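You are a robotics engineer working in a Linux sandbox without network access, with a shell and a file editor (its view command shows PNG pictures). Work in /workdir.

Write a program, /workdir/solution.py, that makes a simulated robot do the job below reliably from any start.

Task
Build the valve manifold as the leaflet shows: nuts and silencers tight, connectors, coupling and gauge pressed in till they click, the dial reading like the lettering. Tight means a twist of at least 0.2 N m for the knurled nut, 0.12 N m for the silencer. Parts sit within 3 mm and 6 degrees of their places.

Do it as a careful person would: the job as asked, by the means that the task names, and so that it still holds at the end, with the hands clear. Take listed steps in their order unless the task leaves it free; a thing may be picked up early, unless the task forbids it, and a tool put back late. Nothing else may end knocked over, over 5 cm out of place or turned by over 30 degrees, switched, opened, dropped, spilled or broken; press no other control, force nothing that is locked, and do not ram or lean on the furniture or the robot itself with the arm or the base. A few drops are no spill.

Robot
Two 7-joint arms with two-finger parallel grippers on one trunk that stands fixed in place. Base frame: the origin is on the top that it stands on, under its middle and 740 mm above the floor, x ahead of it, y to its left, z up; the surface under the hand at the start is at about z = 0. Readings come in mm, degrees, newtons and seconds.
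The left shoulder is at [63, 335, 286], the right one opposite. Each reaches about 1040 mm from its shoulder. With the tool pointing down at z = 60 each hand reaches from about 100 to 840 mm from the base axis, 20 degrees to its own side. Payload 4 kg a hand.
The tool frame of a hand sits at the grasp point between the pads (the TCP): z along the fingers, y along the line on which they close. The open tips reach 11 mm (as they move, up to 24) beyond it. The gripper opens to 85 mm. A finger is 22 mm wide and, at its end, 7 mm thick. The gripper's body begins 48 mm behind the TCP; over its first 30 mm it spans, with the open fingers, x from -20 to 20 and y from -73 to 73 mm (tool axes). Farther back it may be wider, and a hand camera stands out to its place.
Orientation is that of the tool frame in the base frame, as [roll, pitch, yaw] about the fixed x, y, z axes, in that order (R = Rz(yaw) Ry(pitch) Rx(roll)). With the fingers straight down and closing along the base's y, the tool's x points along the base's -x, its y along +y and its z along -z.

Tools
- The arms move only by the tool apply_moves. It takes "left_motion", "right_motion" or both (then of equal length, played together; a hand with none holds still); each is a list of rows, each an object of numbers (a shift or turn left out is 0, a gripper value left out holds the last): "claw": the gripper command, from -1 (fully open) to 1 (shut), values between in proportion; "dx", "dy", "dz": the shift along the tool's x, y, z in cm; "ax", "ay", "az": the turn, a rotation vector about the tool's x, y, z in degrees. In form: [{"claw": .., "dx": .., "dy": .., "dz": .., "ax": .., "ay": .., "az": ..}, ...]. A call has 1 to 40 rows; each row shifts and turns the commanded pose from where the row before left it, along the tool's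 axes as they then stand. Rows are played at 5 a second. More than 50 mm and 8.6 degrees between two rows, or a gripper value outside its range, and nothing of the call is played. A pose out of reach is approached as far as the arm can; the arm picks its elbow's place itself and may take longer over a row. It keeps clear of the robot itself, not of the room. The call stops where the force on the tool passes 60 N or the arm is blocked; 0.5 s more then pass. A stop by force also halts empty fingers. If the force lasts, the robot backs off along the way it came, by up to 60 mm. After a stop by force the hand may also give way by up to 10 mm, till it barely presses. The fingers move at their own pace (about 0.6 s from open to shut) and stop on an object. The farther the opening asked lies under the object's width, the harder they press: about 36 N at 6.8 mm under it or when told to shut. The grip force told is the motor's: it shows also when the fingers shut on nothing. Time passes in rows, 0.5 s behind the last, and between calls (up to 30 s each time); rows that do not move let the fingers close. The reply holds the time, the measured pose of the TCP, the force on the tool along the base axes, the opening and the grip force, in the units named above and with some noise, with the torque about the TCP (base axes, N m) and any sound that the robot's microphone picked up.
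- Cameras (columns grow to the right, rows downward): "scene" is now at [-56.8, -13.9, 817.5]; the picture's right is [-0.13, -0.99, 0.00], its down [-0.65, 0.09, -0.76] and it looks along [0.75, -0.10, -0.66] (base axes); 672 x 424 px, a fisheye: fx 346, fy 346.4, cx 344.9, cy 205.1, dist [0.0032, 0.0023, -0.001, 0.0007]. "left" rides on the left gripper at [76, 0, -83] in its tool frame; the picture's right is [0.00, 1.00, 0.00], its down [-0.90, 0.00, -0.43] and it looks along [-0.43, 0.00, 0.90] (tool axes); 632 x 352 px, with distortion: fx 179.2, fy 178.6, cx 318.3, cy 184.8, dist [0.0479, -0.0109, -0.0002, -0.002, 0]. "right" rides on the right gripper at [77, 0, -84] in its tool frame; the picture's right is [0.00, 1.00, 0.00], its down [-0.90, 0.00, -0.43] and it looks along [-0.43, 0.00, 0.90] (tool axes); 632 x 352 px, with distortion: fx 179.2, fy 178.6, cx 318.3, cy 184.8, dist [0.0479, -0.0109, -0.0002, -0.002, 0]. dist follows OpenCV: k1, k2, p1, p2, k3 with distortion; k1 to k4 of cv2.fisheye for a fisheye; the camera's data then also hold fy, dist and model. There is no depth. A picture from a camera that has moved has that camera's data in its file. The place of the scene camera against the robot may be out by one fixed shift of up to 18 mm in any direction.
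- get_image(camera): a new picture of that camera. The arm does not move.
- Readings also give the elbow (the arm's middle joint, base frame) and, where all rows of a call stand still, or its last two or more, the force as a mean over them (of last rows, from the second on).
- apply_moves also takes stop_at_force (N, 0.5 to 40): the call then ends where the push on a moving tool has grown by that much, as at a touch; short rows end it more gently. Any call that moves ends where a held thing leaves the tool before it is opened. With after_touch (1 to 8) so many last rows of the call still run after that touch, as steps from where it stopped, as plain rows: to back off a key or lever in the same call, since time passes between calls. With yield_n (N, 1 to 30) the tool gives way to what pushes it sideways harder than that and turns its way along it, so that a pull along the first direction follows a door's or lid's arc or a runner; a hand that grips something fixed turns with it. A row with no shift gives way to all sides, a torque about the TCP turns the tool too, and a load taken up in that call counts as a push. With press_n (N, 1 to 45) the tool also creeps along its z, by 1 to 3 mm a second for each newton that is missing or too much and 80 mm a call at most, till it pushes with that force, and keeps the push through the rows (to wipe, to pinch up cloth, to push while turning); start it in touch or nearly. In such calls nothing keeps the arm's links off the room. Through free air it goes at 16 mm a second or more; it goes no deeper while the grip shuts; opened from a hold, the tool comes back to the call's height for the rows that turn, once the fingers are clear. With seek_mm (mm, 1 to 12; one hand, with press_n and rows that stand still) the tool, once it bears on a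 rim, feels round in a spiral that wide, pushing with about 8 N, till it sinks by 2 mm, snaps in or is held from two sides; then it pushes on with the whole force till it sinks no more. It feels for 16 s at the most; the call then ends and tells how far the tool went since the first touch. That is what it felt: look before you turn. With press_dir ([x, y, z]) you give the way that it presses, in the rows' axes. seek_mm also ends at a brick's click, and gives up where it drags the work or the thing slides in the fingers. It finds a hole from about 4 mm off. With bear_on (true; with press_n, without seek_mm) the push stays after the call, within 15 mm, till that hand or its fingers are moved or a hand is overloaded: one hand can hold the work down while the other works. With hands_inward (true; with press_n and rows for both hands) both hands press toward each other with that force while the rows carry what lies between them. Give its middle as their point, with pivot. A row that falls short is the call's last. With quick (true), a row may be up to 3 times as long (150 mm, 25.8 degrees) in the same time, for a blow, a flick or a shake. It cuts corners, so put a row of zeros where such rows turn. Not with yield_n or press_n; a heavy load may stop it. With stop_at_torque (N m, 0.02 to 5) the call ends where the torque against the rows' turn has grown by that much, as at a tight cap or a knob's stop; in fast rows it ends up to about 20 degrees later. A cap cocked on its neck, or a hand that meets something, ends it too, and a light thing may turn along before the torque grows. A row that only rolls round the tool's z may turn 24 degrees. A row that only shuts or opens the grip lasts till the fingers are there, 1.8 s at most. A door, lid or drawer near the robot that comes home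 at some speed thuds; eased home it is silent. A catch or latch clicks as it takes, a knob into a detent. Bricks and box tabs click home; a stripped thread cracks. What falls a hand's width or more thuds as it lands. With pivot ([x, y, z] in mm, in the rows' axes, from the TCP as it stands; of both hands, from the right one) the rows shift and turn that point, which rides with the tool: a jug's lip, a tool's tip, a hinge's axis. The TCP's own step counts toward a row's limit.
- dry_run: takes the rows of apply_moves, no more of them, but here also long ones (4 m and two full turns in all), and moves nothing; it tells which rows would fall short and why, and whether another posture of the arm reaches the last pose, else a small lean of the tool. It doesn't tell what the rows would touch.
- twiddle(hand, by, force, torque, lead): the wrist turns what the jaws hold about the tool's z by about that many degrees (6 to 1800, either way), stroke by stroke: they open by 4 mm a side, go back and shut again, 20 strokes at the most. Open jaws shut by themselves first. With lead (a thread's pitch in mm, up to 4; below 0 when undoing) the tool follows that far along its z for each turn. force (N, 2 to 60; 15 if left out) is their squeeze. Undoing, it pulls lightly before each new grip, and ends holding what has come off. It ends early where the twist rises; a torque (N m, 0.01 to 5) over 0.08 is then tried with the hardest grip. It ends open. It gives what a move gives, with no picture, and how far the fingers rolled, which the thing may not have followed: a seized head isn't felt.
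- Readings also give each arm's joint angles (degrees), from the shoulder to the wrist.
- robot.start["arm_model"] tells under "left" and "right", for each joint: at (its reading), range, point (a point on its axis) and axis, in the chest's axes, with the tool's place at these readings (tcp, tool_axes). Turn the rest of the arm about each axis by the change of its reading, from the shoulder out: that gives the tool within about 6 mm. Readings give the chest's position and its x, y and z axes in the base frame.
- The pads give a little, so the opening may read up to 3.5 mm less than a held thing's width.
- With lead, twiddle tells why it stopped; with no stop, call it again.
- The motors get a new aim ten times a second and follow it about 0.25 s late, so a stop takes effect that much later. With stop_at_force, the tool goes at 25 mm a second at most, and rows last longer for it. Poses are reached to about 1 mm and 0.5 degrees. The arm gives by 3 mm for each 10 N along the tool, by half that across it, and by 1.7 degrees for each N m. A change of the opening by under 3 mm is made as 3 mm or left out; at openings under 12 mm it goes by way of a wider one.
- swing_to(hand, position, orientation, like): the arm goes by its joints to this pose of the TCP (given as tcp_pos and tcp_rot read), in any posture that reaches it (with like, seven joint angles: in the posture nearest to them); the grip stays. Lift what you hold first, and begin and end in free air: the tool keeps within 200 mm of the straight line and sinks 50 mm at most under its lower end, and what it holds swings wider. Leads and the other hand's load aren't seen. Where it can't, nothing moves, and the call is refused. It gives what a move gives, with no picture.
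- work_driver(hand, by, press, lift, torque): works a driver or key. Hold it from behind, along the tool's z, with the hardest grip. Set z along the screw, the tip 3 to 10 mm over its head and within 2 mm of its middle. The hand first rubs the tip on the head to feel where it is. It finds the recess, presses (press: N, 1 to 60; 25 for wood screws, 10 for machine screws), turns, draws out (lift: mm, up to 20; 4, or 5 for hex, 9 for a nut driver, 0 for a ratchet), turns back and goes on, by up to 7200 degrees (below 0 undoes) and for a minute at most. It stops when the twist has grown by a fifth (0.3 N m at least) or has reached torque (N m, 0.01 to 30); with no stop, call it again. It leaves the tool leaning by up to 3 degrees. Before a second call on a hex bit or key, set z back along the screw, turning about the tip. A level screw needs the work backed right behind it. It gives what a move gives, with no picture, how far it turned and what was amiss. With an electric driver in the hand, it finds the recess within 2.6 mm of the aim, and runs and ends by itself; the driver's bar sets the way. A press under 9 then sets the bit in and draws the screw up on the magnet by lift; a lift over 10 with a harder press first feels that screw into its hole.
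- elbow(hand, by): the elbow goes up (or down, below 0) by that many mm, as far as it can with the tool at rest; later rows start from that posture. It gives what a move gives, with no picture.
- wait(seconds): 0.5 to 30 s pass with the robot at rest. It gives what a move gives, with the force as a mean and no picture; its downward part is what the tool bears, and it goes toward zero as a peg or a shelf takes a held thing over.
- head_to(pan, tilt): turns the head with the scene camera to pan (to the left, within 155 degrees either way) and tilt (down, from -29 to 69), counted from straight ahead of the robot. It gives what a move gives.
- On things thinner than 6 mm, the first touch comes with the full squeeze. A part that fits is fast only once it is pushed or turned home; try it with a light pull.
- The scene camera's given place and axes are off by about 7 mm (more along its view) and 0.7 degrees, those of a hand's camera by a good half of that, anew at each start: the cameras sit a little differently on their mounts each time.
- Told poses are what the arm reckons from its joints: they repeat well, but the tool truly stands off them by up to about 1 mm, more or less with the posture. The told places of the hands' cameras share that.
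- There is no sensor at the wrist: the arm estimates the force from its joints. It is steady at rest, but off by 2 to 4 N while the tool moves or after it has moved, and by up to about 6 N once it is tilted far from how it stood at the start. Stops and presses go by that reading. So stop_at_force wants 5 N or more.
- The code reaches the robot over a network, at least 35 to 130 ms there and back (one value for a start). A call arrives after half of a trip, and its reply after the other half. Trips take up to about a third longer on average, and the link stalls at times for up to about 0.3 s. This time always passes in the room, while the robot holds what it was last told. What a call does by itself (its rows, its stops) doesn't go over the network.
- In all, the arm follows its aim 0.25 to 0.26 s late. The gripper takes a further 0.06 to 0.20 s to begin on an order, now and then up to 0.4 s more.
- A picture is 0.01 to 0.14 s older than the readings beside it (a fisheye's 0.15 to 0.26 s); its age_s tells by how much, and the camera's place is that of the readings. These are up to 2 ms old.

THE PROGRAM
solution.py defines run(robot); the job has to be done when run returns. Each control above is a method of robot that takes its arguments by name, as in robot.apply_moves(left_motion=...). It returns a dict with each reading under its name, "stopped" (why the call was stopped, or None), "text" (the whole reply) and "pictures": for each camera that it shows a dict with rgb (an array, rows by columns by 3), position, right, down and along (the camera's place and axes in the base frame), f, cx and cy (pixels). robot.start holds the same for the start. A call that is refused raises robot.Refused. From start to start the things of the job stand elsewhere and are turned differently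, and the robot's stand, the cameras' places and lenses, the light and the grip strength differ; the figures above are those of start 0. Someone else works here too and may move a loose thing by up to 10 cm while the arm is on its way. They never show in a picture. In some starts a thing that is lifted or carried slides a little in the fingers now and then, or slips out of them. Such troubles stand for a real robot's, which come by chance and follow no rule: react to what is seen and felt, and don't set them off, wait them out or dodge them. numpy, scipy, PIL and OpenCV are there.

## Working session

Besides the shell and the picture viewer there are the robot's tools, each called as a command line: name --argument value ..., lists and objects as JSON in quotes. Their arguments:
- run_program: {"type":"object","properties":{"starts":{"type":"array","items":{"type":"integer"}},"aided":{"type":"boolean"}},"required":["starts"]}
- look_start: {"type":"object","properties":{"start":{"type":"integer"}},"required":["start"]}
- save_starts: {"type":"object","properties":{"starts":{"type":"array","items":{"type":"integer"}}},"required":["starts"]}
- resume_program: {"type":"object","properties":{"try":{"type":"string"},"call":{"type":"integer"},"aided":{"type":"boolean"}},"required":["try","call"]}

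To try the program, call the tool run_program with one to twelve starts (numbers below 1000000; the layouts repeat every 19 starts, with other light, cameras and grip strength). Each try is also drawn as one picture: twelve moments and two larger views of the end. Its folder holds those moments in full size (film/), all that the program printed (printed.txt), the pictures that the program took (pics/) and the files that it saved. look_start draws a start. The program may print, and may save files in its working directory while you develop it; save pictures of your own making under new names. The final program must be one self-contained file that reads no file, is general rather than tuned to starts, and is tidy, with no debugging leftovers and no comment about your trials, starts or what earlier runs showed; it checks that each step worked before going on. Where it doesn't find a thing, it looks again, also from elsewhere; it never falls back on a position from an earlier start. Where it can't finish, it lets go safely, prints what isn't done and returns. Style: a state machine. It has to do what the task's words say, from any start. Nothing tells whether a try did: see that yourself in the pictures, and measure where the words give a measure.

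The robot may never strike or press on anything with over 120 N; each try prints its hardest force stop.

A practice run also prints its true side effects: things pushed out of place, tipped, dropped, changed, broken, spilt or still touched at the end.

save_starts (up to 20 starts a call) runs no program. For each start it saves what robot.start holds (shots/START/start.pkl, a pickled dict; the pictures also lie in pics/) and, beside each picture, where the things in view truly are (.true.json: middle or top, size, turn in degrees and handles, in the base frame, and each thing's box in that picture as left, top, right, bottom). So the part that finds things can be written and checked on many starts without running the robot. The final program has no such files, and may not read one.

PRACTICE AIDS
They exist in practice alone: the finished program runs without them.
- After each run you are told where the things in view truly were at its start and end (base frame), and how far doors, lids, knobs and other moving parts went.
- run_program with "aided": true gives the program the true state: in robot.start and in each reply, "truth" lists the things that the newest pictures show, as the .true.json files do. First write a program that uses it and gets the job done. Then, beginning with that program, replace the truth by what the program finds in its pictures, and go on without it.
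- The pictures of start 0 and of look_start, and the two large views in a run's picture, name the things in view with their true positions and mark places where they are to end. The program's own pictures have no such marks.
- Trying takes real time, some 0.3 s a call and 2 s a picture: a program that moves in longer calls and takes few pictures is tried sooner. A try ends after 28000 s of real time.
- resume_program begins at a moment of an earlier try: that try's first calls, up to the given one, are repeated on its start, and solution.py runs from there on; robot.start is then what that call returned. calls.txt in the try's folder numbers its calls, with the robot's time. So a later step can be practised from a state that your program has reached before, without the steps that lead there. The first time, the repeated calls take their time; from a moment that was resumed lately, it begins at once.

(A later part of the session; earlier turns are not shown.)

```bash
cd /workdir; cat src/f_search.py src/g_kinds.py
```

```text
# ---------------------------------------------------------------------------
# Finding shapes by their colours
# ---------------------------------------------------------------------------

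# Means and spreads of warmth, greenness and brightness (logarithms), counted from those of the table's wood.
PALETTE = {'wood': [((0, 0, -.1), (.07, .025, .33))],
           'tray': [((-.41, 0, -.35), (.08, .022, .35))],
           'metal': [((-.39, -.045, .1), (.09, .025, .4))],
           'white': [((-.37, -.04, .2), (.09, .025, .4))],
           'grey': [((-.4, -.04, -.3), (.08, .03, .5))],
           'black': [((-.39, -.045, -1.45), (.12, .045, .48))],
           'blue': [((-1.15, -.1, -.5), (.18, .08, .45)), ((-1.22, .22, -.75), (.12, .16, .55))],
           'red': [((.66, -.29, -.3), (.2, .07, .45))],
           'brass': [((.38, .12, -.5), (.22, .055, .5)), ((-.12, .02, .28), (.17, .04, .2))],
           'bronze': [((.47, .1, -.6), (.17, .045, .42))],
           'paper': [((-.32, -.03, .15), (.08, .025, .3))]}
ANYTHING = -1.
MOTLEY = ('paper', 'robot', 'hand', 'wall')


def shades(view):
    """Warmth, greenness and brightness of every pixel against the table in the same picture."""
    if 'shades' not in view.cache:
        L = np.log(cv2.GaussianBlur(view.rgb.astype(np.float32), (0, 0), .6) + 6)
        F = np.stack([L[..., 0] - L[..., 2], L[..., 1] - (L[..., 0] + L[..., 2]) / 2, L.mean(2)], -1)
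        y, x = np.mgrid[:view.rows:6, :view.columns:6].reshape(2, -1)
        ground, some = view.on_level(np.c_[x, y], 0), F[y, x]
        likely = (ground[:, 0] > 0) & (np.hypot(*ground[:, :2].T) < 850) & (some[:, 1] > -.08) & (some[:, 2] > 3.8)
        some = some[likely] if likely.sum() > 100 else some
        F -= np.median(some[np.abs(some[:, 0] - np.percentile(some[:, 0], 85, method='lower')) < .1], axis=0)
        F[..., 0] = np.clip(F[..., 0], -1.25, .9)
        view.cache['shades'] = F
    return view.cache['shades']


def likelihood(features, colour):
    return np.max([-np.log(spread.prod() * 40) - 3.5 * np.log1p((((features - mean) / spread) ** 2).sum(-1) / 4)
                   for mean, spread in np.array(PALETTE[colour], np.float32)], axis=0)


def ball_entry(origin, rays, centres, radii):
    along = rays @ (centres - origin).T
    inside = radii ** 2 - ((centres - origin) ** 2).sum(1) + along ** 2
    return np.where((inside > 0) & (along > 0), along - np.sqrt(np.abs(inside)), np.inf).min(1)


class Backdrop:
    """What a part of a picture would show of the known bodies alone, and how the picture differs from that."""

    def __init__(self, view, bodies, around=None, table='wood', telling=()):
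        self.view, self.telling, self.maps = view, telling, {}
        low, high = vec(0, 0), vec(view.columns, view.rows)
        if around is not None:
            pixels = view.project(around)
            low, high = np.clip(pixels.min(0) - 4, 0, high - 8), np.clip(pixels.max(0) + 4, 8, high)
        self.corner = low.astype(int)
        (x0, y0), (x1, y1) = self.corner, np.maximum(high, low + 8).astype(int)
        self.features = shades(view)[y0:y1, x0:x1]
        y, x = np.mgrid[y0:y1:2, x0:x1:2]
        rays = view.rays(np.c_[x.ravel(), y.ravel()] + .5)
        depth = np.where(rays[:, 2] < -.05, -view.eye[2] / np.minimum(rays[:, 2], -.05), 5000.)
        colours = np.full(len(rays), table, 'U8')
        for shape, T in list(bodies) + view.hands() + [(TRUNK, np.eye(4))]:
            t, index = shape.entry(carry(inverse(T), view.eye), rays @ T[:3, :3])
            nearer = (t > 0) & (t < depth)
            depth[nearer], colours[nearer] = t[nearer], np.array([s.colour for s in shape.solids])[index[nearer]]
        t = ball_entry(view.eye, rays, view.limbs[:, :3], view.limbs[:, 3])
        colours[t < depth], depth = 'robot', np.minimum(t, depth)

        def enlarged(values):
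            return cv2.resize(values.reshape(x.shape).astype(np.float32), None, fx=2, fy=2,
                              interpolation=cv2.INTER_NEAREST)[:y1 - y0, :x1 - x0]
        self.depth = cv2.erode(enlarged(depth), np.ones((3, 3)))
        self.expected = np.full(self.depth.shape, ANYTHING - 2, np.float32)
        for colour in np.unique(colours):
            there = cv2.dilate(enlarged(colours == colour), np.ones((3, 3))) > 0
            fit = likelihood(self.features, colour) if colour in PALETTE else ANYTHING
            self.expected = np.where(there, np.maximum(self.expected, fit), self.expected)
        self.telling_nothing = cv2.dilate(enlarged(np.isin(colours, MOTLEY)), np.ones((5, 5))) > 0
        self.maps['known'] = np.clip(self.expected - ANYTHING, -2, 0).astype(np.float32)

    def evidence(self, colour, points):
        """How much better the picture fits this colour at the points than it fits the known bodies."""
        if colour not in self.maps:
            fit = likelihood(self.features, colour) if colour in PALETTE else self.expected
            self.maps[colour] = np.clip(fit - self.expected, -3, 3).astype(np.float32)
            self.maps[colour] *= 3 if colour in self.telling else 1
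            self.maps[colour][self.telling_nothing] = np.minimum(self.maps[colour][self.telling_nothing], 0)
        local = carry(inverse(self.view.pose), points)
        pixels = self.view.lens(local)
        shown = self.view.within(pixels, 1) & (local[..., 2] > 10)
        shown &= np.linalg.norm(local, axis=-1) < sample(self.depth, pixels - self.corner) + 6
        return np.where(shown, sample(self.maps[colour], pixels - self.corner), np.float32(0))


def facing_skin(view, shape, T):
    """The shape's skin points that face the camera, with their sizes in pixels and their colours."""
    points, normals, areas, colours = shape.skin
    to_eye = carry(inverse(T), view.eye) - points
    distance = np.linalg.norm(to_eye, axis=1)
    sizes = areas * (to_eye * normals).sum(1) * view.focal[0] ** 2 / distance ** 3
    index = np.flatnonzero(sizes > 0)
    index = index[~hidden(view.eye, carry(T, points[index] + .7 * normals[index]), [(shape, T)])]
    return carry(T, points[index]), sizes[index], colours[index]


def support(backdrops, shape, T):
    """Evidence for the shape at this pose, summed over its pixels, and the number of these."""
    total = count = 0.
    for backdrop in backdrops:
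        points, sizes, colours = facing_skin(backdrop.view, shape, T)
        for colour in np.unique(colours):
            evidence = backdrop.evidence(colour, points[colours == colour])
            total += evidence @ sizes[colours == colour]
            count += (evidence != 0) @ sizes[colours == colour]
    return total, count


def climb(merit, T, centre, steps):
    """Shifts and turns a pose about a point of its shape for as long as its merit grows."""
    best = merit(T)
    for mm, degrees in steps:
        moves = [shift(*centre) @ nudged(HERE, sign * move) @ shift(*-centre)
                 for move in np.diag([mm] * 3 + [degrees] * 3) for sign in (1, -1)]
        for _ in range(3):
            before = best
            for move in moves:
                value = merit(T @ move)
                if value > best:
                    best, T = value, T @ move
            if best == before:
                break
    return T


def scan(backdrops, shape, poses, half, step):
    """Slides each pose over a level grid of this half width; gives the evidence and the shifts of the grid."""
    n = np.maximum(np.round(np.ones(2) * half / step), 1).astype(int)
    centre = poses[0][:3, 3] * (1, 1, 0)
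    margin = math.ceil(max(np.abs(carry(T, shape.corners) - centre)[:, :2].max() for T in poses) / step) + 1
    grid = step * np.stack(np.meshgrid(*(np.arange(-k - margin, k + margin + 1) for k in n), [0], indexing='ij'), -1)
    totals = np.zeros((len(poses), *(2 * n + 1)), np.float32)
    for backdrop in backdrops:
        layers = {}
        for total, T in zip(totals, poses):
            points, sizes, colours = facing_skin(backdrop.view, shape, T)
            cells = np.round((points - centre) / step).astype(int) + (margin, margin, 0)
            for (i, j, level), size, colour in zip(cells.tolist(), sizes.tolist(), colours.tolist()):
                if (colour, level) not in layers:
                    layers[colour, level] = backdrop.evidence(colour, centre + grid[:, :, 0] + (0, 0, level * step))
                total += size * layers[colour, level][i:i + total.shape[0], j:j + total.shape[1]]
    return totals.reshape(len(poses), -1), grid[margin:-margin, margin:-margin].reshape(-1, 3)


def best_poses(backdrops, shape, poses, half, step):
    """Each of the poses at its likeliest place within the half width, the likeliest first."""
    totals, shifts = scan(backdrops, shape, poses, half, step)
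    return [moved(poses[i], shifts[totals[i].argmax()]) for i in np.argsort(-totals.max(1))]


@functools.lru_cache(maxsize=None)
def surround(shape):
    """A ring of ground about a shape; where a part lies by itself, that shows nothing strange."""
    return Shape([block((-5, 5), (-5, 5), (-1, 0), 'known', frame=turn(2, a) @ shift(shape.radius + 10))
                  for a in range(0, 360, 20)], spacing=8)


def best_places(backdrops, shape, poses, half, step, count):
    """The likeliest poses at a number of places that lie apart."""
    totals, shifts = scan(backdrops, shape, poses, half, step)
    ring = shift(*carry(poses[0], shape.middle)[:2], carry(poses[0], shape.corners)[:, 2].min())
    evidence, found = totals.max(0) + scan(backdrops, surround(shape), [ring], half, step)[0][0], []
    while len(found) < count and evidence.max() > 0:
        k = evidence.argmax()
        found.append(moved(poses[totals[:, k].argmax()], shifts[k]))
        evidence[np.linalg.norm(shifts - shifts[k], axis=1) < 30] = 0
    return found


# ---------------------------------------------------------------------------
# The kinds of parts: how they lie, how they are held, where they belong
# ---------------------------------------------------------------------------

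SIDES = [sign * axis for axis in np.eye(3) for sign in (1, -1)]


def tipped(degrees):
    """The direction that is up in a round part whose axis leans by this angle."""
    return turn(0, -degrees)[:3, 2]


class Grip:
    """The pads close along an axis of the part, on faces that overlap within a box."""

    def __init__(self, axis, x, y, z, cost=0.):
        self.axis, self.cost = axis, cost
        self.low, self.high = vec(x, y, z).T
        self.width = (self.high - self.low)[axis]


class Place:
    """Where a part can stand on a fixture."""

    def __init__(self, base, local):
        self.base, self.local = base, local


class Kind:
    """rests are the directions that are up when the part lies still; a round part is the same all about its z."""

    def __init__(self, name, shape, grips, rests, pockets, seats, is_round=False):
        self.name, self.shape, self.grips, self.rests = name, shape, grips, rests
        self.pockets, self.seats, self.is_round = pockets, seats, is_round

    def telling(self):
        """The colours of the small features, which tell one way of lying from another."""
        _, _, areas, colours = self.shape.skin
        return [c for c in ('brass', 'blue') if 0 < areas[colours == c].sum() < .15 * areas.sum()]

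    def lying(self, up, yaw=0., level=0.):
        """The pose in which the part touches a level with this direction up and its middle over the origin."""
        T = turn(2, yaw) @ pose(R=aligning(up, UP))
        x, y, _ = carry(T, self.shape.middle)
        return moved(T, (-x, -y, level - carry(T, self.shape.corners)[:, 2].min()))

    def rests_at(self, T):
        if self.is_round:
            return any(abs(tilt(T) - angle_between(up, UP)) < 1 for up in self.rests)
        return any(angle_between(T[2, :3], up) < 1 for up in self.rests)

    def ways_to_lie(self, step, level=0.):
        """Poses for every rest, and for ways to lean, at yaws this step apart."""
        others = [tipped(a) for a in (0, 25, 50, 130, 155, 180)] if self.is_round else SIDES
        ups = self.rests + [up for up in others if all(angle_between(up, rest) > 5 for rest in self.rests)]
        return [[self.lying(up, yaw, level) for yaw in range(0, 360, 360 if self.is_round and abs(up[2]) > .99 else step)]
                for up in ups]


def places(base, xs, y, z):
    return [Place(base, shift(x, y, z)) for x in xs]


RIGHT, LEFT, BACK, FRONT, TOP, BOTTOM = SIDES
SILENCERS = Kind('silencer', SILENCER,
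                 [Grip(0, (-11.4, 11.4), (-1, 1), (0, 10.7)), Grip(2, (-4, 4), (-4, 4), (-8, 35.6), 30)],
                 [tipped(102)], places(FITTING_TRAY, COLUMNS[:2], 33.5, TRAY_TOP),
                 places(PLATE, (-110.7, 110.7), 30, PLATE_TOP), is_round=True)
SEALS = Kind('seal plate', SEAL,
             [Grip(0, (-16, 16), (-18, 18), (0, 4)), Grip(1, (-13, 13), (-21, 21), (0, 4))],
             [TOP, BOTTOM], places(VALVE_TRAY, COLUMNS, -98.7, 29), places(PLATE, STUDS, 22, PLATE_TOP))
BODIES = Kind('valve body', BODY,
              [Grip(0, (-16, 16), (-21, 21), (0, 22)), Grip(1, (-4, 4), (-31, 21), (7, 15), 20),
               Grip(2, (-16, 16), (-21, 9), (0, 22))],
              [TOP, RIGHT, LEFT, FRONT], places(VALVE_TRAY, COLUMNS, -18.5, TRAY_TOP), places(PLATE, STUDS, 22, 32))
COILS = Kind('coil', COIL,
             [Grip(0, (-15, 15), (-16, 18), (0, 31.6)), Grip(1, (-13, 13), (-50, 20), (0, 12), 20),
              Grip(2, (-15, 15), (-18, 20), (0, 31.6))],
             [TOP, RIGHT, LEFT, FRONT], places(VALVE_TRAY, COLUMNS, 89.4, TRAY_TOP), places(PLATE, STUDS, 22, 54))
NUTS = Kind('knurled nut', NUT, [Grip(0, (-12.5, 12.5), (-1, 1), (0, 13)), Grip(2, (-9, 9), (-9, 9), (0, 13))],
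            [TOP, tipped(90)], places(FITTING_TRAY, COLUMNS, -103.3, TRAY_TOP), places(PLATE, STUDS, 22, 85.6),
            is_round=True)
CONNECTORS = Kind('connector', CONNECTOR,
                  [Grip(0, (-12, 12), (-11, 11), (1, 25)), Grip(1, (-5, 5), (-25.6, 12), (9, 19), 10),
                   Grip(2, (-7, 7), (-2, 2), (-9, 27), 40)],
                  [RIGHT, LEFT, FRONT], places(FITTING_TRAY, COLUMNS, -30.3, TRAY_TOP), places(PLATE, STUDS, -14, 66))
GAUGES = Kind('gauge', GAUGE, [Grip(0, (-20, 20), (-1, 1), (7, 24)), Grip(2, (-3, 3), (-3, 3), (-14, 25.5), 30)],
              [tipped(90), BOTTOM], places(FITTING_TRAY, [0], 97.5, TRAY_TOP), places(PLATE, [-105], -30, PLATE_TOP),
              is_round=True)
COUPLINGS = Kind('coupling', COUPLING,
                 [Grip(0, (-9.4, 9.4), (-1, 1), (0, 20)), Grip(2, (-4, 4), (-4, 4), (-13, 24), 30)],
                 [tipped(90), BOTTOM], places(FITTING_TRAY, COLUMNS[2:], 33.5, TRAY_TOP),
                 places(PLATE, [105], -30, PLATE_TOP), is_round=True)
KINDS = (SILENCERS, SEALS, BODIES, COILS, NUTS, CONNECTORS, GAUGES, COUPLINGS)
```

```bash
cd /workdir; cat src/g_plan.py src/g_sight.py src/h_bench.py
```

```text
# ---------------------------------------------------------------------------
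# Free space: postures, views and ways through the air
# ---------------------------------------------------------------------------

SAFE_LEVEL = 122.
VIEW_LEANS = ((0, 10), (0, 25), (15, 20), (30, 15), (-20, 10), (-35, 5), (-45, 0))


def down(yaw=0., pitch=0.):
    """The fingers pointing down, leaning toward the yaw by the pitch; the camera is on the other side."""
    return turn(2, yaw) @ turn(1, 180 - pitch)


def as_balls(points, radius=0.):
    return np.c_[points, np.full(len(points), radius)]


def travel(a, b):
    return float(np.abs(a - b).max())


class Obstacles:
    """The table with the robot's trunk and some bodies on it."""

    def __init__(self, bodies):
        self.bodies = list(bodies) + [(TRUNK, HERE)]
        self.frames = [inverse(T) for _, T in self.bodies]
        self.middles = np.array([carry(T, shape.middle) for shape, T in self.bodies])
        self.radii = np.array([shape.radius for shape, _ in self.bodies])

    def clearance(self, balls, limit, floor=0.):
        """Least distance from the balls to the bodies and to a level, up to the limit."""
        centres, radii = balls[:, :3], balls[:, 3]
        least = min(limit, (centres[:, 2] - radii).min() - floor)
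        boxed = np.clip(self.middles, centres.min(0), centres.max(0))
        for i in np.flatnonzero(np.linalg.norm(boxed - self.middles, axis=1) < self.radii + radii.max() + limit):
            shape, local = self.bodies[i][0], carry(self.frames[i], centres)
            near = np.maximum(shape.low - local, local - shape.high).max(1) - radii < least
            if near.any():
                least = min(least, (shape.distance(local[near]) - radii[near]).min())
        return least

    def level(self, point):
        """Height of the plate or tray under a point, else that of the table."""
        above = vec(point[0], point[1], 500)
        drops = [shape.solids[0].entry(carry(T, above), -UP[None])[0]
                 for (shape, _), T in zip(self.bodies, self.frames) if shape in (PLATE, VALVE_TRAY, FITTING_TRAY)]
        return 500 - min(drops + [500.])


class Space(Obstacles):
    """What one arm has to keep clear of."""

    def __init__(self, arm, bodies, other_arm, joints, refused=()):
        super().__init__(bodies)
        self.arm, self.other_arm, self.joints, self.refused = arm, other_arm, joints, refused

    def arm_clearance(self, joints, load=None, limit=60.):
        """Clearance of links and hand, and of the balls of a load (tool frame), along a list of postures."""
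        balls = []
        for q in joints:
            T = forward(self.arm, q)[2]
            balls += [link_balls(self.arm, q)[2:], hand_balls(T)]
            if load is not None:
                balls.append(np.c_[carry(T, load[:, :3]), load[:, 3]])
        balls = np.concatenate(balls)
        apart = np.linalg.norm(balls[:, None, :3] - self.other_arm[:, :3], axis=2) - balls[:, 3:] - self.other_arm[:, 3]
        return min(self.clearance(balls, limit), apart.min() - 15)

    def postures(self, poses, margin=8., load=None):
        """Joint angles for tool poses that follow one another, or None."""
        if any(arm == self.arm and (np.array(gap(T, P)) < (12, 8)).all() for arm, P in self.refused for T in poses):
            return None
        for swivel in (0, 25, -25, 50, -50):
            joints = [joints_for(self.arm, T, swivel, 4.) for T in poses]
            if any(q is None for q in joints) or max(travel(q, joints[0]) for q in joints) > 100:
                continue
            if self.arm_clearance(joints, load, margin) >= margin:
                return joints
        return None

    def fingers_clear(self, T, width, margin, lifts=(0.,)):
        """Whether the fingers keep the margin at their sides, and stay above what lies under them."""
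        points = carry(T, finger_points(round(width))) + (0, 0, margin)
        return all(self.clearance(as_balls(points + lift * way_out(T)), margin) >= margin for lift in lifts)

    def viewpoint(self, target, distance, load, margin, unlike=(), obliquity=10.):
        """A tool pose, with its joints, whose camera sees the target: near the present one, unlike some others."""
        options = []
        for yaw, (pitch, slant) in itertools.product(range(0, 360, 30), VIEW_LEANS):
            T = down(yaw, pitch)
            eye = target - distance * (T @ turn(1, -slant))[:3, 2]
            T = moved(T, eye - T[:3, :3] @ CAMERA)
            joints = joints_for(self.arm, T)
            if joints is not None:
                cost = travel(joints, self.joints) + 2 * abs(pitch) + 4 * abs(abs(pitch + slant) - obliquity)
                cost += sum(max(0., 130 - gap(T, P)[1]) ** 2 / 25 for P in unlike)
                options.append((cost, len(options), T, eye))
        for _, _, T, eye in sorted(options):
            joints = self.postures([T], margin, load)
            if joints and not hidden(eye, target[None], self.bodies, 110.)[0]:
                return T, joints[0]
        return None

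    def route(self, goal, load, margin):
        """Postures between which the joints can turn evenly, from the present one to the goal; or None."""
        start = self.joints
        margin = min(self.arm_clearance([start, goal], load, margin), margin) - 2

        @functools.lru_cache(maxsize=None)
        def free(a, b):
            steps = np.linspace(a, b, 2 + int(travel(vec(*a), vec(*b)) / 2.5))
            return self.arm_clearance(steps, load, margin) >= margin

        def raised(joints, by):
            return joints_for(self.arm, moved(forward(self.arm, joints)[2], (0, 0, by)))

        def detours():
            yield []
            middle = (start + goal) / 2
            for by in (50, 110, 190):
                yield from ([raised(middle, by)], [raised(start, by)], [raised(goal, by)],
                            [raised(start, by), raised(goal, by)])
            for reach, height in itertools.product((400, 300), (330, 420, 250)):
                drawn_in = [self.drawn_in(q, reach, height) for q in (start, middle, goal)]
                yield from (drawn_in[1:2], drawn_in[::2], [raised(start, 80)] + drawn_in[::2] + [raised(goal, 80)])

        for stations in detours():
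            if all(q is not None for q in stations):
                path = [tuple(q) for q in [start] + stations + [goal]]
                if all(free(a, b) for a, b in zip(path, path[1:])):
                    return stations + [goal]
        return None

    def drawn_in(self, joints, reach, height):
        """The hand pointing down near its shoulder, in the direction in which the wrist lies at these joints."""
        x, y, _ = forward(self.arm, joints)[1] - SHOULDERS[self.arm]
        near = self.outward(math.degrees(math.atan2(y, x)), reach, height)
        return None if near is None else np.r_[near[:6], joints[6]]

    def outward(self, azimuth, reach, height):
        place = SHOULDERS[self.arm] * (1, 1, 0) + carry(turn(2, azimuth), (reach, 0, height))
        return joints_for(self.arm, moved(down(azimuth + 180), place))


def way_out(T):
    """The direction nearest to straight up that runs along the pads."""
    return unit(UP - T[2, 1] * T[:3, 1])


# ---------------------------------------------------------------------------
# Recognising a part
# ---------------------------------------------------------------------------

CUBE = np.array(list(itertools.product((-1., 1.), repeat=3)))
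NEEDLE_YAW = 225.


def on_level(mm, degrees):
    """The expected error of a pose that can only shift and turn on its level."""
    return mm, mm, .05, .02, .02, degrees


def anyhow(mm, degrees):
    return mm, mm, mm, degrees, degrees, degrees


class Sighting:
    """A pose of a part, with how well the colours (about -3 to 3) and the edges (0 to 1) bear it out."""

    def __init__(self, T, colour, match, merit):
        self.pose, self.colour, self.match, self.merit = T, colour, match, merit
        self.is_sure = colour > -.6 and match > .35 and colour + 5 * match > 2.6


class Spot:
    """The pictures that show a place among known bodies, for judging which part lies there and how."""

    def __init__(self, kind, point, views, bodies):
        self.kind, self.point, self.bodies, self.obstacles = kind, point, bodies, Obstacles(bodies)
        probes = point + 9 * CUBE + (0, 0, 4)
        views = [view for view in views if view.within(view.project(point[None]), 8)[0]
                 and hidden(view.eye, probes, bodies + view.hands()).mean() < .7]
        self.views = sorted(views, key=lambda view: np.linalg.norm(view.eye - point))[:4]
        around = point + (kind.shape.radius + 36) * CUBE
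        self.backdrops = [Backdrop(view, bodies, around, telling=kind.telling) for view in self.views]
        scales = [view.focal[0] / np.linalg.norm(view.eye - point) for view in self.views]
        self.size = max(kind.shape.skin[2].sum() / 4 * np.square(scales).sum(), 1.)

    def merit(self, T):
        """Evidence of the colours, less a penalty if the part would float or sink into something."""
        touch = self.obstacles.clearance(as_balls(carry(T, self.kind.shape.points)), 10.)
        return support(self.backdrops, self.kind.shape, T)[0] / self.size - .15 * max(abs(touch) - 1.5, 0.)

    def judge(self, T, sigma, reaches=(4, 3, 2.5, 2, 1.5, 1.5)):
        fit, = refine([Fit(self.kind.shape, T, sigma)], self.views, self.bodies, reaches)
        total, count = support(self.backdrops, self.kind.shape, fit.pose)
        match = fit.match * min(fit.seen / 25, 1.)
        return Sighting(fit.pose, total / max(count, self.size / 4), match, self.merit(fit.pose) + match)

    def identify(self):
        """The likeliest pose: at rest on the table or a fixture, or leaning."""
        shape, guesses = self.kind.shape, []
        for level in {0., self.obstacles.level(self.point)}:
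            for poses in self.kind.ways_to_lie(12, level):
                poses = [moved(T, (*self.point[:2], 0)) for T in poses]
                guesses += best_poses(self.backdrops, shape, poses, 16, 2)[:3]
        guesses.sort(key=lambda T: -self.merit(T))
        found = sorted((self.judge(T, on_level(3, 8)) for T in guesses[:8]), key=lambda sighting: -sighting.merit)
        if found[0].merit > .3:
            other = [s for s in found if angle_between(s.pose[2, :3], found[0].pose[2, :3]) > 20][:1]
            found += [self.judge(climb(self.merit, s.pose, shape.middle, ((2.5, 10), (1.2, 5))), anyhow(2, 6))
                      for s in found[:1] + other if s.merit > found[0].merit - .6]
        return max(found, key=lambda sighting: sighting.merit + .25 * self.kind.rests_at(sighting.pose))


def needle_turn(views, poses):
    """How far a gauge is turned from the pose that it has in each view, by its needle; None if that isn't seen."""
    angles, radii = np.radians(np.arange(0, 360, 1.)), np.arange(3., 11.5, .5)[:, None]
    profile = np.zeros(360)
    for view, T in zip(views, poses):
        if unit(view.eye - carry(T, (0, 0, DIAL))) @ T[:3, 2] > .55:
            points = carry(T, np.stack(np.broadcast_arrays(radii * np.cos(angles), radii * np.sin(angles), DIAL), -1))
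            tones = sample(view.tones, view.project(points))[..., 1:].mean(-1)
            profile += np.percentile(np.median(tones, axis=1, keepdims=True) - tones, 25, axis=0)
    if profile.max() < .25:
        return None
    near = (profile.argmax() + np.arange(-15, 16))
    weights = np.maximum(profile[near % 360] - profile.max() / 2, 0)
    return wrap(near @ weights / weights.sum() - NEEDLE_YAW)


# ---------------------------------------------------------------------------
# What is known of the bench
# ---------------------------------------------------------------------------

NAMES = {PLATE: 'manifold plate', VALVE_TRAY: 'tray of valve parts', FITTING_TRAY: 'tray of fittings',
         LEAFLET: 'leaflet'}
APRONS = {fixture: Shape([block(x, y, (-1, 0), 'wood')], spacing=50) for fixture, x, y in (
    (PLATE, (-155, 155), (-80, 80)), (LEAFLET, (-250, 250), (-40, 0)),
    (VALVE_TRAY, (-102, 102), (-142, 142)), (FITTING_TRAY, (-102, 102), (-142, 142)))}


class Part:
    """A part with its pose on a base: the plate, a tray, or the table (None)."""

    def __init__(self, kind, base=None, local=None):
        self.kind, self.base, self.local = kind, base, local


class Bench:
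    def __init__(self):
        self.places = {}
        self.parts = []

    def pose(self, part):
        return part.local if part.base is None else self.places[part.base] @ part.local

    def bodies(self, *but):
        """Every known thing as (shape, pose), but for some parts, or some fixtures with what is on them."""
        parts = [p for p in self.parts if p not in but and p.base not in but and p.base in (None, *self.places)]
        return ([(shape, T) for shape, T in self.places.items() if shape not in but]
                + [(part.kind.shape, self.pose(part)) for part in parts])

    def outfit(self, fixture):
        """A fixture and the parts on it, as bodies in its own frame."""
        return [(fixture, HERE)] + [(part.kind.shape, part.local) for part in self.parts if part.base is fixture]

    def seek_fixture(self, fixture, views, poses, half, step):
        """Finds a fixture within a half width of the poses; tells how well its edges match."""
        others, outfit = self.bodies(fixture), self.outfit(fixture)
        setting = joined(outfit + [(APRONS[fixture], HERE)], max(fixture.spacing, 7))
        backdrops = [Backdrop(view, others, table='any', telling=('red', 'blue')) for view in views]
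        shape, fits = joined(outfit, max(fixture.spacing / 2, 3.5)), []
        for T in best_poses(backdrops, setting, poses, half, step)[:2]:
            fits += refine([Fit(shape, T, on_level(20, 6))], views, others, (10, 8, 6, 4, 3, 2, 2))
        fit = max(fits, key=lambda fit: fit.match)
        if fixture is not LEAFLET and any(gap(T, poses[0])[1] > 170 for T in poses):
            turned_round, = refine([Fit(shape, fit.pose @ turn(2, 180), on_level(5, 2))], views, others, (3, 2, 2))
            fit = max(fit, turned_round, key=lambda fit: fit.match)
        self.places[fixture] = fit.pose
        return fit.match

    def calibrate(self, views):
        """Corrects a hand camera's mount and the plate's place from pictures of the plate; tells their match."""
        shape, others = joined(self.outfit(PLATE), 3.5), self.bodies(PLATE)
        for half in (24, 8):
            sightings = []
            for view in views:
                self.seek_fixture(PLATE, [view], [self.places[PLATE]], half, 4)
                sightings.append(self.places[PLATE])
            fit = Fit(shape, sightings[0], on_level(10, 3))
            fit_mount(views, fit, sightings, others)
            self.places[PLATE] = fit.pose
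        return fit.match

    def seek_wall(self, views):
        """Finds the wall where the table ends behind the leaflet."""
        backdrops = [Backdrop(view, self.bodies(WALL), table='any') for view in views]
        x, y = np.meshgrid(np.arange(-500, 1100, 10.), np.arange(150, 450, 4.))
        lines = []
        for angle in range(-12, 13):
            T = self.places[LEAFLET] @ turn(2, angle)
            points, steps = carry(T, np.stack([x, y, 0 * x], -1)), 0
            for backdrop in backdrops:
                seen = backdrop.evidence('wood', points) != 0
                wood = sample(shades(backdrop.view), backdrop.view.project(points)) @ vec(1, 0, .25)
                steps += np.where(seen[:-4] & seen[4:], np.clip(wood[:-4] - wood[4:], -.3, .3), 0).sum(1)
            lines.append((steps.max(), angle, T @ shift(y=y[steps.argmax() + 2, 0])))
        self.places[WALL] = max(lines)[2]
```

```bash
cd /workdir; cat src/e11.py src/xlib.py; cat tmp/dev.py tmp/f1.py tmp/f2.py tmp/f4.py tmp/two.sh
```

```text
class K:
    def __init__(s, shape): s.shape = shape
class Setback(Exception): pass
class Job:
    def __init__(self, robot):
        self.rig, self.bench = Rig(robot), Bench()
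        self.arm, self.margin, self.refused = None, 50., []
        for x in COLUMNS:
            self.bench.parts += [Part(K(sh), VALVE_TRAY, shift(x, y, z)) for sh, y, z in ((SEAL,-98.7,29),(BODY,-18.5,22),(COIL,89.4,22))]
            self.bench.parts.append(Part(K(NUT), FITTING_TRAY, shift(x, -104.7, 22)))
    def space(self, arm, *but):
        other = ARMS[1 - ARMS.index(arm)]
        return Space(arm, self.bench.bodies(*but), self.rig.limbs(other), self.rig.joints(arm), self.refused)
    def load(self, arm): return finger_balls(round(self.rig.width(arm)))
    def go(self, arm, T, joints):
        stations = self.space(arm).route(joints, self.load(arm), self.margin)
        if stations is None: raise Setback('no way')
        for q in stations:
            goal = T if q is stations[-1] else forward(arm, q)[2]
            t = self.rig.readings['time']; q0 = self.rig.joints(arm)
            self.rig.swing(arm, goal, q)
            print('  swing', arm, goal[:3, 3].round(), 'travel', round(travel(q, q0)), 'dt', round(self.rig.readings['time'] - t, 1), 'off', np.round(gap(goal, self.rig.tool(arm)), 1), 'dq', round(travel(q, self.rig.joints(arm)), 1), self.rig.readings['stopped'] or '')
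    def park(self, arm):
        space, options = self.space(arm), []
        work = np.array([self.bench.places[f][:3, 3] for f in (PLATE, VALVE_TRAY, FITTING_TRAY)])
        for azimuth in range(-80, 81, 10):
            joints = space.outward(azimuth, 250, 380)
            if joints is not None and space.arm_clearance([joints], self.load(arm)) > 45:
                options.append((-np.linalg.norm(work - forward(arm, joints)[1], axis=1).min(), azimuth, joints))
        for _, _, joints in sorted(options):
            if space.route(joints, self.load(arm), self.margin):
                return self.go(arm, forward(arm, joints)[2], joints)
    def use(self, arm):
        if arm != self.arm:
            self.park(ARMS[1 - ARMS.index(arm)]); self.arm = arm
    def look_at(self, target, distance, tag, unlike=(), obliquity=10):
        point = self.space(self.arm).viewpoint(target, distance, self.load(self.arm), self.margin, unlike, obliquity)
        if point is None: print('no viewpoint', tag); return None
        try: self.go(self.arm, *point)
        except (Setback, self.rig.robot.Refused) as e: print('FAILED', tag, e); return None
        a = self.rig.tool(self.arm); TAG[0] = tag
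        self.rig.play(self.arm, [STILL]); return self.rig.look(self.arm)
    def main(self):
        rig, bench = self.rig, self.bench
        for arm, T in (('left', moved(down(20), (130, 540, 360))), ('right', moved(down(180), (270, -260, 360)))):
            rig.move(arm, moved(rig.aims[arm], (0, 0, 370 - rig.aims[arm][2, 3]))); rig.swing(arm, T, joints_for(arm, T))
        scene = []; TAG[0] = 'scene'
        for pan, t in ((-40, 62), (5, 65), (45, 58)):
            rig.call('head_to', pan=pan, tilt=t); rig.call('wait', seconds=.5); scene.append(rig.look('scene'))
        for f in (VALVE_TRAY, FITTING_TRAY, LEAFLET, PLATE):
            m = bench.seek_fixture(f, scene, [flat_pose(400, 100, a) for a in range(-180, 180, 6)], (450, 750), 10)
            print(NAMES[f], desc(bench.places[f]), round(m, 2))
        bench.seek_wall(scene); print('t', rig.readings['time'])
        arm = min(ARMS, key=lambda a: np.linalg.norm(SHOULDERS[a] - bench.places[FITTING_TRAY][:3, 3]))
        self.use(arm); views = []
        for k, (x, ob) in enumerate(((0, 10), (-70, 30), (70, 10), (0, 30))):
            v = self.look_at(carry(bench.places[PLATE], (x, 0, 28)), 300 if k == 0 else 240, 'plate', [u.tools[arm] for u in views], ob)
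            if v is None: continue
            views.append(v)
            if len(views) == 1:
                T = bench.places[PLATE]
                m = bench.seek_fixture(PLATE, views, [T @ turn(2, a + b) for a in (0, 180) for b in range(-9, 10, 3)], 80, 5); print('plate', desc(bench.places[PLATE]), round(m, 2))
        fit = Fit(PLATE, bench.places[PLATE], on_level(10, 3))
        refine([fit], views, bench.bodies(PLATE), (8, 6, 4, 3, 2, 1.5, 1.5), {arm: (4, 4, 4, .5, .5, .5)}); bench.places[PLATE] = fit.pose
        print('calib', desc(fit.pose), round(fit.match, 2), offset(HERE, rig.mounts[arm]), 't', rig.readings['time'])
        views = []
        for x, y in ((-70, -110), (-70, 110), (70, 110), (70, -110)):
            v = self.look_at(carry(bench.places[FITTING_TRAY], (x, y, 0)), 300, 'B')
            if v is None: continue
            views.append(v)
            if len(views) == 1:
                T = bench.places[FITTING_TRAY]
                m = bench.seek_fixture(FITTING_TRAY, views, [T @ turn(2, b) for b in range(-9, 10, 3)], 80, 5); print('B', desc(bench.places[FITTING_TRAY]), round(m, 2))
        self.look_at(carry(bench.places[FITTING_TRAY], (0, 30, 0)), 220, 'Bc')
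        if np.linalg.norm(SHOULDERS[arm] - bench.places[VALVE_TRAY][:3, 3]) < 800:
            self.look_at(carry(bench.places[VALVE_TRAY], (0, -20, 0)), 260, 'A')
        print('t', rig.readings['time'])
        EXTRA.update(mounts=rig.mounts, places={NAMES.get(f, 'wall'): T for f, T in bench.places.items()})
def run(robot):
    try: Job(robot).main()
    finally: save()

import pickle, time
np.set_printoptions(precision=2, suppress=True, linewidth=170)
SHOTS, TAG, EXTRA = [], [''], {}
_look = Rig.look
def _kept_look(rig, camera):
    v = _look(rig, camera)
    d = {k: x for k, x in rig.readings.items() if k not in ('pictures', 'arm_model', 'text')}
    pic = dict(rig.readings['pictures'][camera]); pic['png'] = cv2.imencode('.png', pic.pop('rgb'))[1]
    d.update(cam=camera, tag=TAG[0], pic=pic); SHOTS.append(d); v.number = len(SHOTS) - 1
    return v
Rig.look = _kept_look
def save():
    pickle.dump(SHOTS, open('shots.pkl', 'wb')); pickle.dump(EXTRA, open('extra.pkl', 'wb'))
def st(rig, h):
    l = rig.readings
    ex = ' | '.join(x for x in l['text'].split('\n') if not x.startswith(('left_', 'right_', 'chest', 'head pan', 'time', 'stopped in', 'stopped:')) and 'joints allow' not in x)
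    return f"t{l['time']:.1f} p{l[h+'_tcp_pos']} F{l[h+'_wrist_force']} w{l[h+'_gripper_width']} g{l[h+'_grasp_force']} st:{str(l['stopped'])[:75]} {ex[:260]}"
def desc(T): return f"p{np.round(T[:3,3],1)} yaw{heading(T):.1f} tilt{angle_between(T[:3,2],UP):.1f}"
_log = []
def print(*a):
    if not _log: _log.append(open('log.txt', 'w'))
    _log[0].write(' '.join(map(str, a)) + '\n'); _log[0].flush()
import sys,pickle,time,glob,os
import numpy as np
np.set_printoptions(precision=2,suppress=True,linewidth=170)
for f in sorted(glob.glob('/workdir/src/[a-h]_*.py')): exec(compile(open(f).read(),f,'exec'))
def rpy(a): return Rotation.from_euler('xyz',a,degrees=True).as_matrix()
def mkview(s,mounts):
    if 'png' in s['pic'] and 'rgb' not in s['pic']: s['pic']['rgb']=cv2.imdecode(s['pic']['png'],1)
    return View(s['cam'],s['pic'],mounts,{a:pose(s[a+'_tcp_pos'],rpy(s[a+'_tcp_rot'])) for a in ARMS},{a:s[a+'_gripper_width'] for a in ARMS},
      np.concatenate([link_balls(a,np.array(s[a+'_joint angles'])) for a in ARMS]+[hand_balls(pose(s[a+'_tcp_pos'],rpy(s[a+'_tcp_rot']))) for a in ARMS if a!=s['cam']]))
def load(run,mounts=None):
    if not os.path.isdir(f'/workdir/runs/{run}'): run=os.path.basename(glob.glob(f'/workdir/runs/{run}_*')[0])
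    S=pickle.load(open(f'/workdir/runs/{run}/shots.pkl','rb'))
    if mounts is None and os.path.exists(f'/workdir/runs/{run}/extra.pkl'): mounts=pickle.load(open(f'/workdir/runs/{run}/extra.pkl','rb')).get('mounts')
    mounts=mounts or {c:np.eye(4) for c in ('left','right','scene')}
    V=[mkview(s,mounts) for s in S]
    for v,s in zip(V,S): v.tag=s['tag']; v.raw=s
    return V,mounts
def overlay(view,bodies,sc=3,box=None,others=(),gain=1.,pad=25,dots=True):
    im=view.rgb[:,:,::-1]
    if gain!=1: im=(255*(im/255.)**(1/gain)).astype(np.uint8)
    pts=[]
    for i,(sh,T) in enumerate(bodies):
        idx,o=visible_edges(view,sh,T,[b for j,b in enumerate(bodies) if j!=i]+list(others)+view.hands())
        pts.append(view.project(carry(T,sh.points[idx])))
    pts=np.concatenate(pts) if pts else np.zeros((0,2))
    if box=='auto':
        if len(pts)==0: box=(0,0,40,40)
        else:
            a=np.maximum(pts.min(0)-pad,0).astype(int); b=np.minimum(pts.max(0)+pad,[view.columns,view.rows]).astype(int); box=(a[0],a[1],b[0],b[1])
    x0,y0,x1,y1=box or (0,0,view.columns,view.rows)
    if sc>20: sc=sc/max(x1-x0,y1-y0)
    im=cv2.resize(np.ascontiguousarray(im[y0:y1,x0:x1]),None,fx=sc,fy=sc,interpolation=cv2.INTER_CUBIC)
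    if dots:
      for p in pts:
        c=((p-[x0,y0]+.5)*sc-.5); cv2.circle(im,(int(round(c[0])),int(round(c[1]))),1 if sc>2.5 else 0,(0,255,0),-1)
    return im
def tile(ims,cols,out='/workdir/tmp/m.png',labels=None):
    h=max(i.shape[0] for i in ims); w=max(i.shape[1] for i in ims)
    M=np.zeros((-(-len(ims)//cols)*h,cols*w,3),np.uint8)
    for k,i in enumerate(ims):
        r,c=divmod(k,cols); M[r*h:r*h+i.shape[0],c*w:c*w+i.shape[1]]=i
        if labels: cv2.putText(M,str(labels[k]),(c*w+3,r*h+14),0,.5,(0,255,255),1)
    cv2.imwrite(out,M)
def ortho(view,T,xr,yr,sc,grid=5,gain=1.):
    xs=np.arange(xr[0],xr[1],1/sc); ys=np.arange(yr[1],yr[0],-1/sc)
    X,Y=np.meshgrid(xs,ys); uv=view.project(carry(T,np.stack([X,Y,0*X],-1))).astype(np.float32)
    im=cv2.remap(np.ascontiguousarray(view.rgb[:,:,::-1]),uv[...,0],uv[...,1],cv2.INTER_CUBIC)
    if gain!=1: im=(255*(im/255.)**(1/gain)).astype(np.uint8)
    if grid:
        for x in np.arange(np.ceil(xr[0]/grid)*grid,xr[1],grid):
            for y in np.arange(np.ceil(yr[0]/grid)*grid,yr[1],grid):
                c=(int(round((x-xr[0])*sc)),int(round((yr[1]-y)*sc)))
                cv2.drawMarker(im,c,(0,0,255) if x==0 or y==0 else (0,255,0),cv2.MARKER_CROSS,5 if x%(2*grid)==0 and y%(2*grid)==0 else 2,1)
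    return im
def desc(T): return f"p{np.round(T[:3,3],2)} yaw{heading(T):.2f} tilt{angle_between(T[:3,2],UP):.2f}"
def fitdims(build,dims,poses,views,others=(),free=None,sigma=(3,3,3,2,2,2),its=4,reach=(3,2,1.5,1.5),holder=None,prior=2.):
    """joint fit of named dims and poses; build(dims)->Shape with a huge spacing-independent sample layout"""
    dims=dict(dims); free=free or list(dims)
    fits=[Fit(None,T,sigma,holder) for T in poses]; d0=dict(dims)
    for it in range(its):
        sh=build(dims)
        for f in fits: f.shape=sh
        alt=[]
        for k in free:
            d=dict(dims); d[k]+=1e-4; s2=build(d)
            if len(s2.points)!=len(sh.points): d[k]-=2e-4; s2=build(d); alt.append((sh.points-s2.points)/1e-4 if len(s2.points)==len(sh.points) else 0*sh.points)
            else: alt.append((s2.points-sh.points)/1e-4)
        n=len(free)+6*len(fits); H=np.zeros((n,n)); g=np.zeros(n); rs=[]
        for i,f in enumerate(fits):
            for v in views:
                idx,o=visible_edges(v,sh,f.in_room(v),[(sh,q.in_room(v)) for q in fits if q is not f]+list(others)+v.hands())
                if len(idx)<4: continue
                r,l,s,Js,Jc=edge_equations(v,f,idx,reach[min(it,len(reach)-1)])
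                w=l*s/(1+(r/.6)**2)**2*np.where(o|sh.is_mark[idx],1,.4); rs.append(r[s>0])
                J=np.zeros((len(idx),n)); J[:,:len(free)]=np.stack([(a[idx]*Js[:,:3]).sum(1) for a in alt],1); J[:,len(free)+6*i:len(free)+6*i+6]=Js
                H+=J.T@(J*w[:,None]); g+=J.T@(w*r)
        st=np.r_[np.full(len(free),1/prior**2),np.tile(1/np.array(sigma,float)**2,len(fits))]
        pull=np.r_[[d0[k]-dims[k] for k in free],np.concatenate([offset(f.pose,f.prior) for f in fits])]
        C=np.linalg.inv(H+np.diag(st)); dl=C@(g+st*pull)
        for j,k in enumerate(free): dims[k]+=dl[j]
        for i,f in enumerate(fits): f.pose=nudged(f.pose,dl[len(free)+6*i:len(free)+6*i+6])
    print(' '.join(f'{k}={dims[k]:.2f}({np.sqrt(C[j,j]):.2f})' for j,k in enumerate(free)),'| med r',np.median(np.abs(np.concatenate(rs))).round(2))
    for f in fits: print('   ',desc(f.pose))
    return build(dims),[f.pose for f in fits],dims
def bundle(groups,views,cams=None,its=8,reach=(4,3,2,1.5),others=(),focal=False,quiet=False):
    """groups: list of dict(build,dims,poses,sigma,[holder],[views],[fixed],[prior]); joint fit with camera mounts (and focal scale)"""
    cams=cams or {}; names=list(cams); n=0
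    for G in groups:
        G['free']=[k for k in G['dims'] if k not in G.get('fixed',())]; G['d0']=dict(G['dims']); G['at']=n; n+=len(G['free'])
        G['fits']=[Fit(None,T,G['sigma'],G.get('holder')) for T in G['poses']]; G['pat']=n; n+=6*len(G['fits'])
    cat=n; n+=7*len(names); fs={c:1. for c in names}
    for it in range(its):
        H=np.zeros((n,n)); g=np.zeros(n); st=np.zeros(n); pull=np.zeros(n); rs=[]
        for G in groups:
            G['shape']=G['build'](G['dims'])
            for f in G['fits']: f.shape=G['shape']
        for G in groups:
            sh=G['shape']; alt=[]
            for k in G['free']:
                d=dict(G['dims']); d[k]+=1e-4; s2=G['build'](d)
                if len(s2.points)!=len(sh.points): d[k]-=2e-4; s2=G['build'](d); alt.append((sh.points-s2.points)/1e-4 if len(s2.points)==len(sh.points) else 0*sh.points)
                else: alt.append((s2.points-sh.points)/1e-4)
            m=len(alt); st[G['at']:G['at']+m]=1/G.get('prior',2.)**2; pull[G['at']:G['at']+m]=[G['d0'][k]-G['dims'][k] for k in G['free']]
            for i,f in enumerate(G['fits']):
                p=G['pat']+6*i; st[p:p+6]=1/f.sigma**2; pull[p:p+6]=offset(f.pose,f.prior)
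                for v in G.get('views',views):
                    oth=[(q.shape,q.in_room(v)) for G2 in groups if v in G2.get('views',views) for q in G2['fits'] if q is not f]
                    idx,o=visible_edges(v,sh,f.in_room(v),oth+list(others)+v.hands())
                    if len(idx)<4: continue
                    r,l,s,Js,Jc=edge_equations(v,f,idx,reach[min(it,len(reach)-1)])
                    w=l*s/(1+(r/max(.6,.3*reach[min(it,len(reach)-1)]))**2)**2*np.where(o|sh.is_mark[idx],1,.4); rs.append(r[s>0])
                    J=np.zeros((len(idx),n))
                    if m: J[:,G['at']:G['at']+m]=np.stack([(a[idx]*Js[:,:3]).sum(1) for a in alt],1)
                    J[:,p:p+6]=Js
                    if v.camera in names:
                        c=cat+7*names.index(v.camera); J[:,c:c+6]=Jc
                        Q=carry(inverse(v.pose)@f.in_room(v),sh.points[idx]); J[:,c+6]=-(Jc[:,0]*Q[:,0]+Jc[:,1]*Q[:,1])*.01
                    H+=J.T@(J*w[:,None]); g+=J.T@(w*r)
        for j,c in enumerate(names):
            p=cat+7*j; st[p:p+6]=1/np.array(cams[c],float)**2; pull[p:p+6]=offset(views[0].mounts[c],np.eye(4)); st[p+6]=1 if focal else 1e12; pull[p+6]=(1-fs[c])*100
        C=np.linalg.inv(H+np.diag(st)); dl=C@(g+st*pull)
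        for G in groups:
            for j,k in enumerate(G['free']): G['dims'][k]+=dl[G['at']+j]
            for i,f in enumerate(G['fits']): f.pose=nudged(f.pose,dl[G['pat']+6*i:G['pat']+6*i+6])
        for j,c in enumerate(names):
            p=cat+7*j; views[0].mounts[c]=nudged(views[0].mounts[c],dl[p:p+6]); fs[c]*=1+dl[p+6]*.01
            for v in set(views)|{v for G in groups for v in G.get('views',[])}:
                if v.camera==c: v.focal=v.focal*(1+dl[p+6]*.01)
    sd=np.sqrt(np.diag(C))
    for G in groups:
        G['shape']=G['build'](G['dims']); G['poses']=[f.pose for f in G['fits']]
        if quiet: continue
        print(G.get('name',''),' '.join(f"{k}={G['dims'][k]:.2f}({sd[G['at']+j]:.2f})" for j,k in enumerate(G['free'])))
        for f in G['fits']: print('    ',desc(f.pose))
    for j,c in enumerate(names): print(c,offset(np.eye(4),views[0].mounts[c]),sd[cat+7*j:cat+7*j+7],'f',round(fs[c],4))
    print('med r',np.median(np.abs(np.concatenate(rs))).round(3))
    return groups
def layout(n):
    s=19+n
    return load(os.path.basename(glob.glob(f'/workdir/runs/00[89]_start{s}')[0]))[0]
def truth(n):
    import json
    return json.load(open(f'/workdir/shots/{n}/pics/000_scene.true.json'))['things']
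def close(n,calibrated=False):
    run=os.path.basename(glob.glob(f'/workdir/runs/01[67]_start{57+n}')[0])
    V,m=load(run,None if calibrated else {c:np.eye(4) for c in ('left','right','scene')})
    return V,m,pickle.load(open(f'/workdir/runs/{run}/extra.pkl','rb'))['places']
def close2(n):
    C=pickle.load(open('/workdir/tmp/close.pkl','rb'))[n]
    run=os.path.basename(glob.glob(f'/workdir/runs/01[67]_start{57+n}')[0])
    V,m=load(run,C['mounts']); inv={v:k for k,v in NAMES.items()}; inv['wall']=WALL
    return V,{inv[k]:T for k,T in C['places'].items()}
exec(open('/workdir/tmp/dev.py').read())
def mkbench(P):
    b=Bench(); b.places=dict(P)
    for k in (SEALS,BODIES,COILS,NUTS): b.parts+=[Part(k,p.base,p.local) for p in k.pockets]
    return b
if __name__=='__main__':
  for n in range(19):
    V,P=close2(n); b=mkbench(P); W=[v for v in V if v.tag in('B','plate')]
    t=time.time(); bd=[Backdrop(v,b.bodies()) for v in W]; line=f'{n:2d} {len(W)} {time.time()-t:.1f}'
    for k in (SILENCERS,CONNECTORS,GAUGES,COUPLINGS):
        line+=' | '+k.name[:4]
        for p in k.pockets:
            T=P[p.base]@p.local; e,c=support(bd,k.shape,T); f,=refine([Fit(k.shape,T,on_level(1,1))],W,b.bodies(),(2,1.5))
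            line+=f' {e/max(c,1):5.2f}/{f.match:.2f}'
    print(line)
exec(open('/workdir/tmp/f1.py').read().split("if __name__")[0])
if __name__=='__main__':
  ims=[];lab=[];keep={}
  for n in map(int,sys.argv[2:]):
    V,P=close2(n); b=mkbench(P); W=[v for v in V if v.tag in('B','plate')]
    t=time.time(); missing=[]; line=f'{n} pockets'
    for k in (GAUGES,CONNECTORS,SILENCERS,COUPLINGS):
        for p in k.pockets:
            T=P[p.base]@p.local; s=Spot(k,carry(T,k.shape.middle),W,b.bodies()).judge(T,on_level(1,1))
            if s.is_sure:
                b.parts.append(Part(k,p.base,p.local)); line+=f' {s.colour:.1f}/{s.match:.2f}'
                
            else: missing.append(k)

    for k in dict.fromkeys(missing):
        t=time.time(); bd=[Backdrop(v,b.bodies()) for v in W]
        poses=[moved(T,(*P[FITTING_TRAY][:2,3],0)) for ps in k.ways_to_lie(45) for T in ps]
        cands=best_places(bd,k.shape,poses,260,4,missing.count(k)+2); t1=time.time()-t; res=[]
        for T in cands:
            sp=Spot(k,carry(T,k.shape.middle),W,b.bodies())
            if sp.views: res.append((sp.identify(),sp.views))
        res.sort(key=lambda r:-r[0].colour-5*r[0].match)
        for i,(o,views) in enumerate(res[:missing.count(k)+1]):
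            if i>=missing.count(k) and not o.is_sure: continue
            print(n,k.name[:5],'*' if i<missing.count(k) else '    ',carry(inverse(P[FITTING_TRAY]),carry(o.pose,k.shape.middle)).round(0),f'c{o.colour:.2f} m{o.match:.2f} M{o.merit:.2f} up{o.pose[2,:3].round(2)}','' if o.is_sure else 'UNSURE',round(time.time()-t))
            if i<missing.count(k) and o.is_sure:
                b.parts.append(Part(k,None,o.pose))
                if not k.rests_at(o.pose) or n in (6,8,9): ims+=[overlay(v,[(k.shape,o.pose)],190,'auto',pad=8,gain=1.3,others=b.bodies(b.parts[-1])) for v in views[:2]]; lab+=[f'{n} {k.name}']*len(views[:2])
    keep[n]=[(KINDS.index(p.kind),NAMES.get(p.base),p.local) for p in b.parts]
  tile(ims,10,labels=lab,out=f'/workdir/tmp/m{sys.argv[1]}.png'); pickle.dump(keep,open(f'/workdir/tmp/parts{sys.argv[1]}.pkl','wb'))
exec(open('/workdir/tmp/f1.py').read().split("if __name__")[0])
import collections
KEEP={**pickle.load(open('/workdir/tmp/partsa.pkl','rb')),**pickle.load(open('/workdir/tmp/partsb.pkl','rb'))}
inv={v:k for k,v in NAMES.items()}
F=collections.defaultdict(list)
for n in (0,1,2,4,5,7,10,11,12,13,16,17,18):
    V,P=close2(n); b=Bench(); b.places=dict(P); b.parts=[Part(KINDS[k],inv.get(base),T) for k,base,T in KEEP[n]]
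    for v in V:
        if v.camera=='scene': continue
        for p in b.parts:
            T=b.pose(p)
            if np.linalg.norm(T[:3,3]-v.eye)>330: continue
            pts,sz,col=facing_skin(v,p.kind.shape,T); px=v.project(pts)
            ok=v.within(px)&~hidden(v.eye,pts,b.bodies(p)+v.hands())&(sz>.6*sz.max())
            f=sample(shades(v),px)
            for c in np.unique(col): F[p.kind.name[:5],str(c)].append(f[ok&(col==c)])
for k,f in sorted(F.items()):
    f=np.concatenate(f)
    if len(f)<20 or k[1] not in PALETTE: continue
    print(k,len(f),'lik',np.percentile(likelihood(f,k[1]),[10,25,50]).round(1),[np.percentile(f[:,i],[10,50,90]).round(2) for i in range(3)])
f=np.concatenate(F['silen','brass']+F['conne','brass'])
for lo,hi in ((-2,-.8),(-.8,-.4),(-.4,-.1),(-.1,.15),(.15,.35),(.35,2)):
    g=f[(f[:,2]>lo)&(f[:,2]<=hi)]; print(lo,hi,len(g),[np.percentile(g[:,i],[10,50,90]).round(2) for i in range(2)],np.median(likelihood(g,'brass')-likelihood(g,'wood')).round(1))
export OMP_NUM_THREADS=1; python $1 a 0 1 2 3 4 5 6 7 8 9 > tmp/oa.txt 2>&1 & python $1 b 10 11 12 13 14 15 16 17 18 > tmp/ob.txt 2>&1; wait; cat tmp/oa.txt tmp/ob.txt | sed 's/np.float64//g; s/-0\. /0 /g; s/  */ /g; s/\([0-9]\.[0-9][0-9]\)[0-9]*/\1/g'; python -c "
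import cv2,numpy as np
a,b=cv2.imread('/workdir/tmp/ma.png'),cv2.imread('/workdir/tmp/mb.png'); cv2.imwrite('/workdir/tmp/m.png',np.vstack([a,b]))"
```

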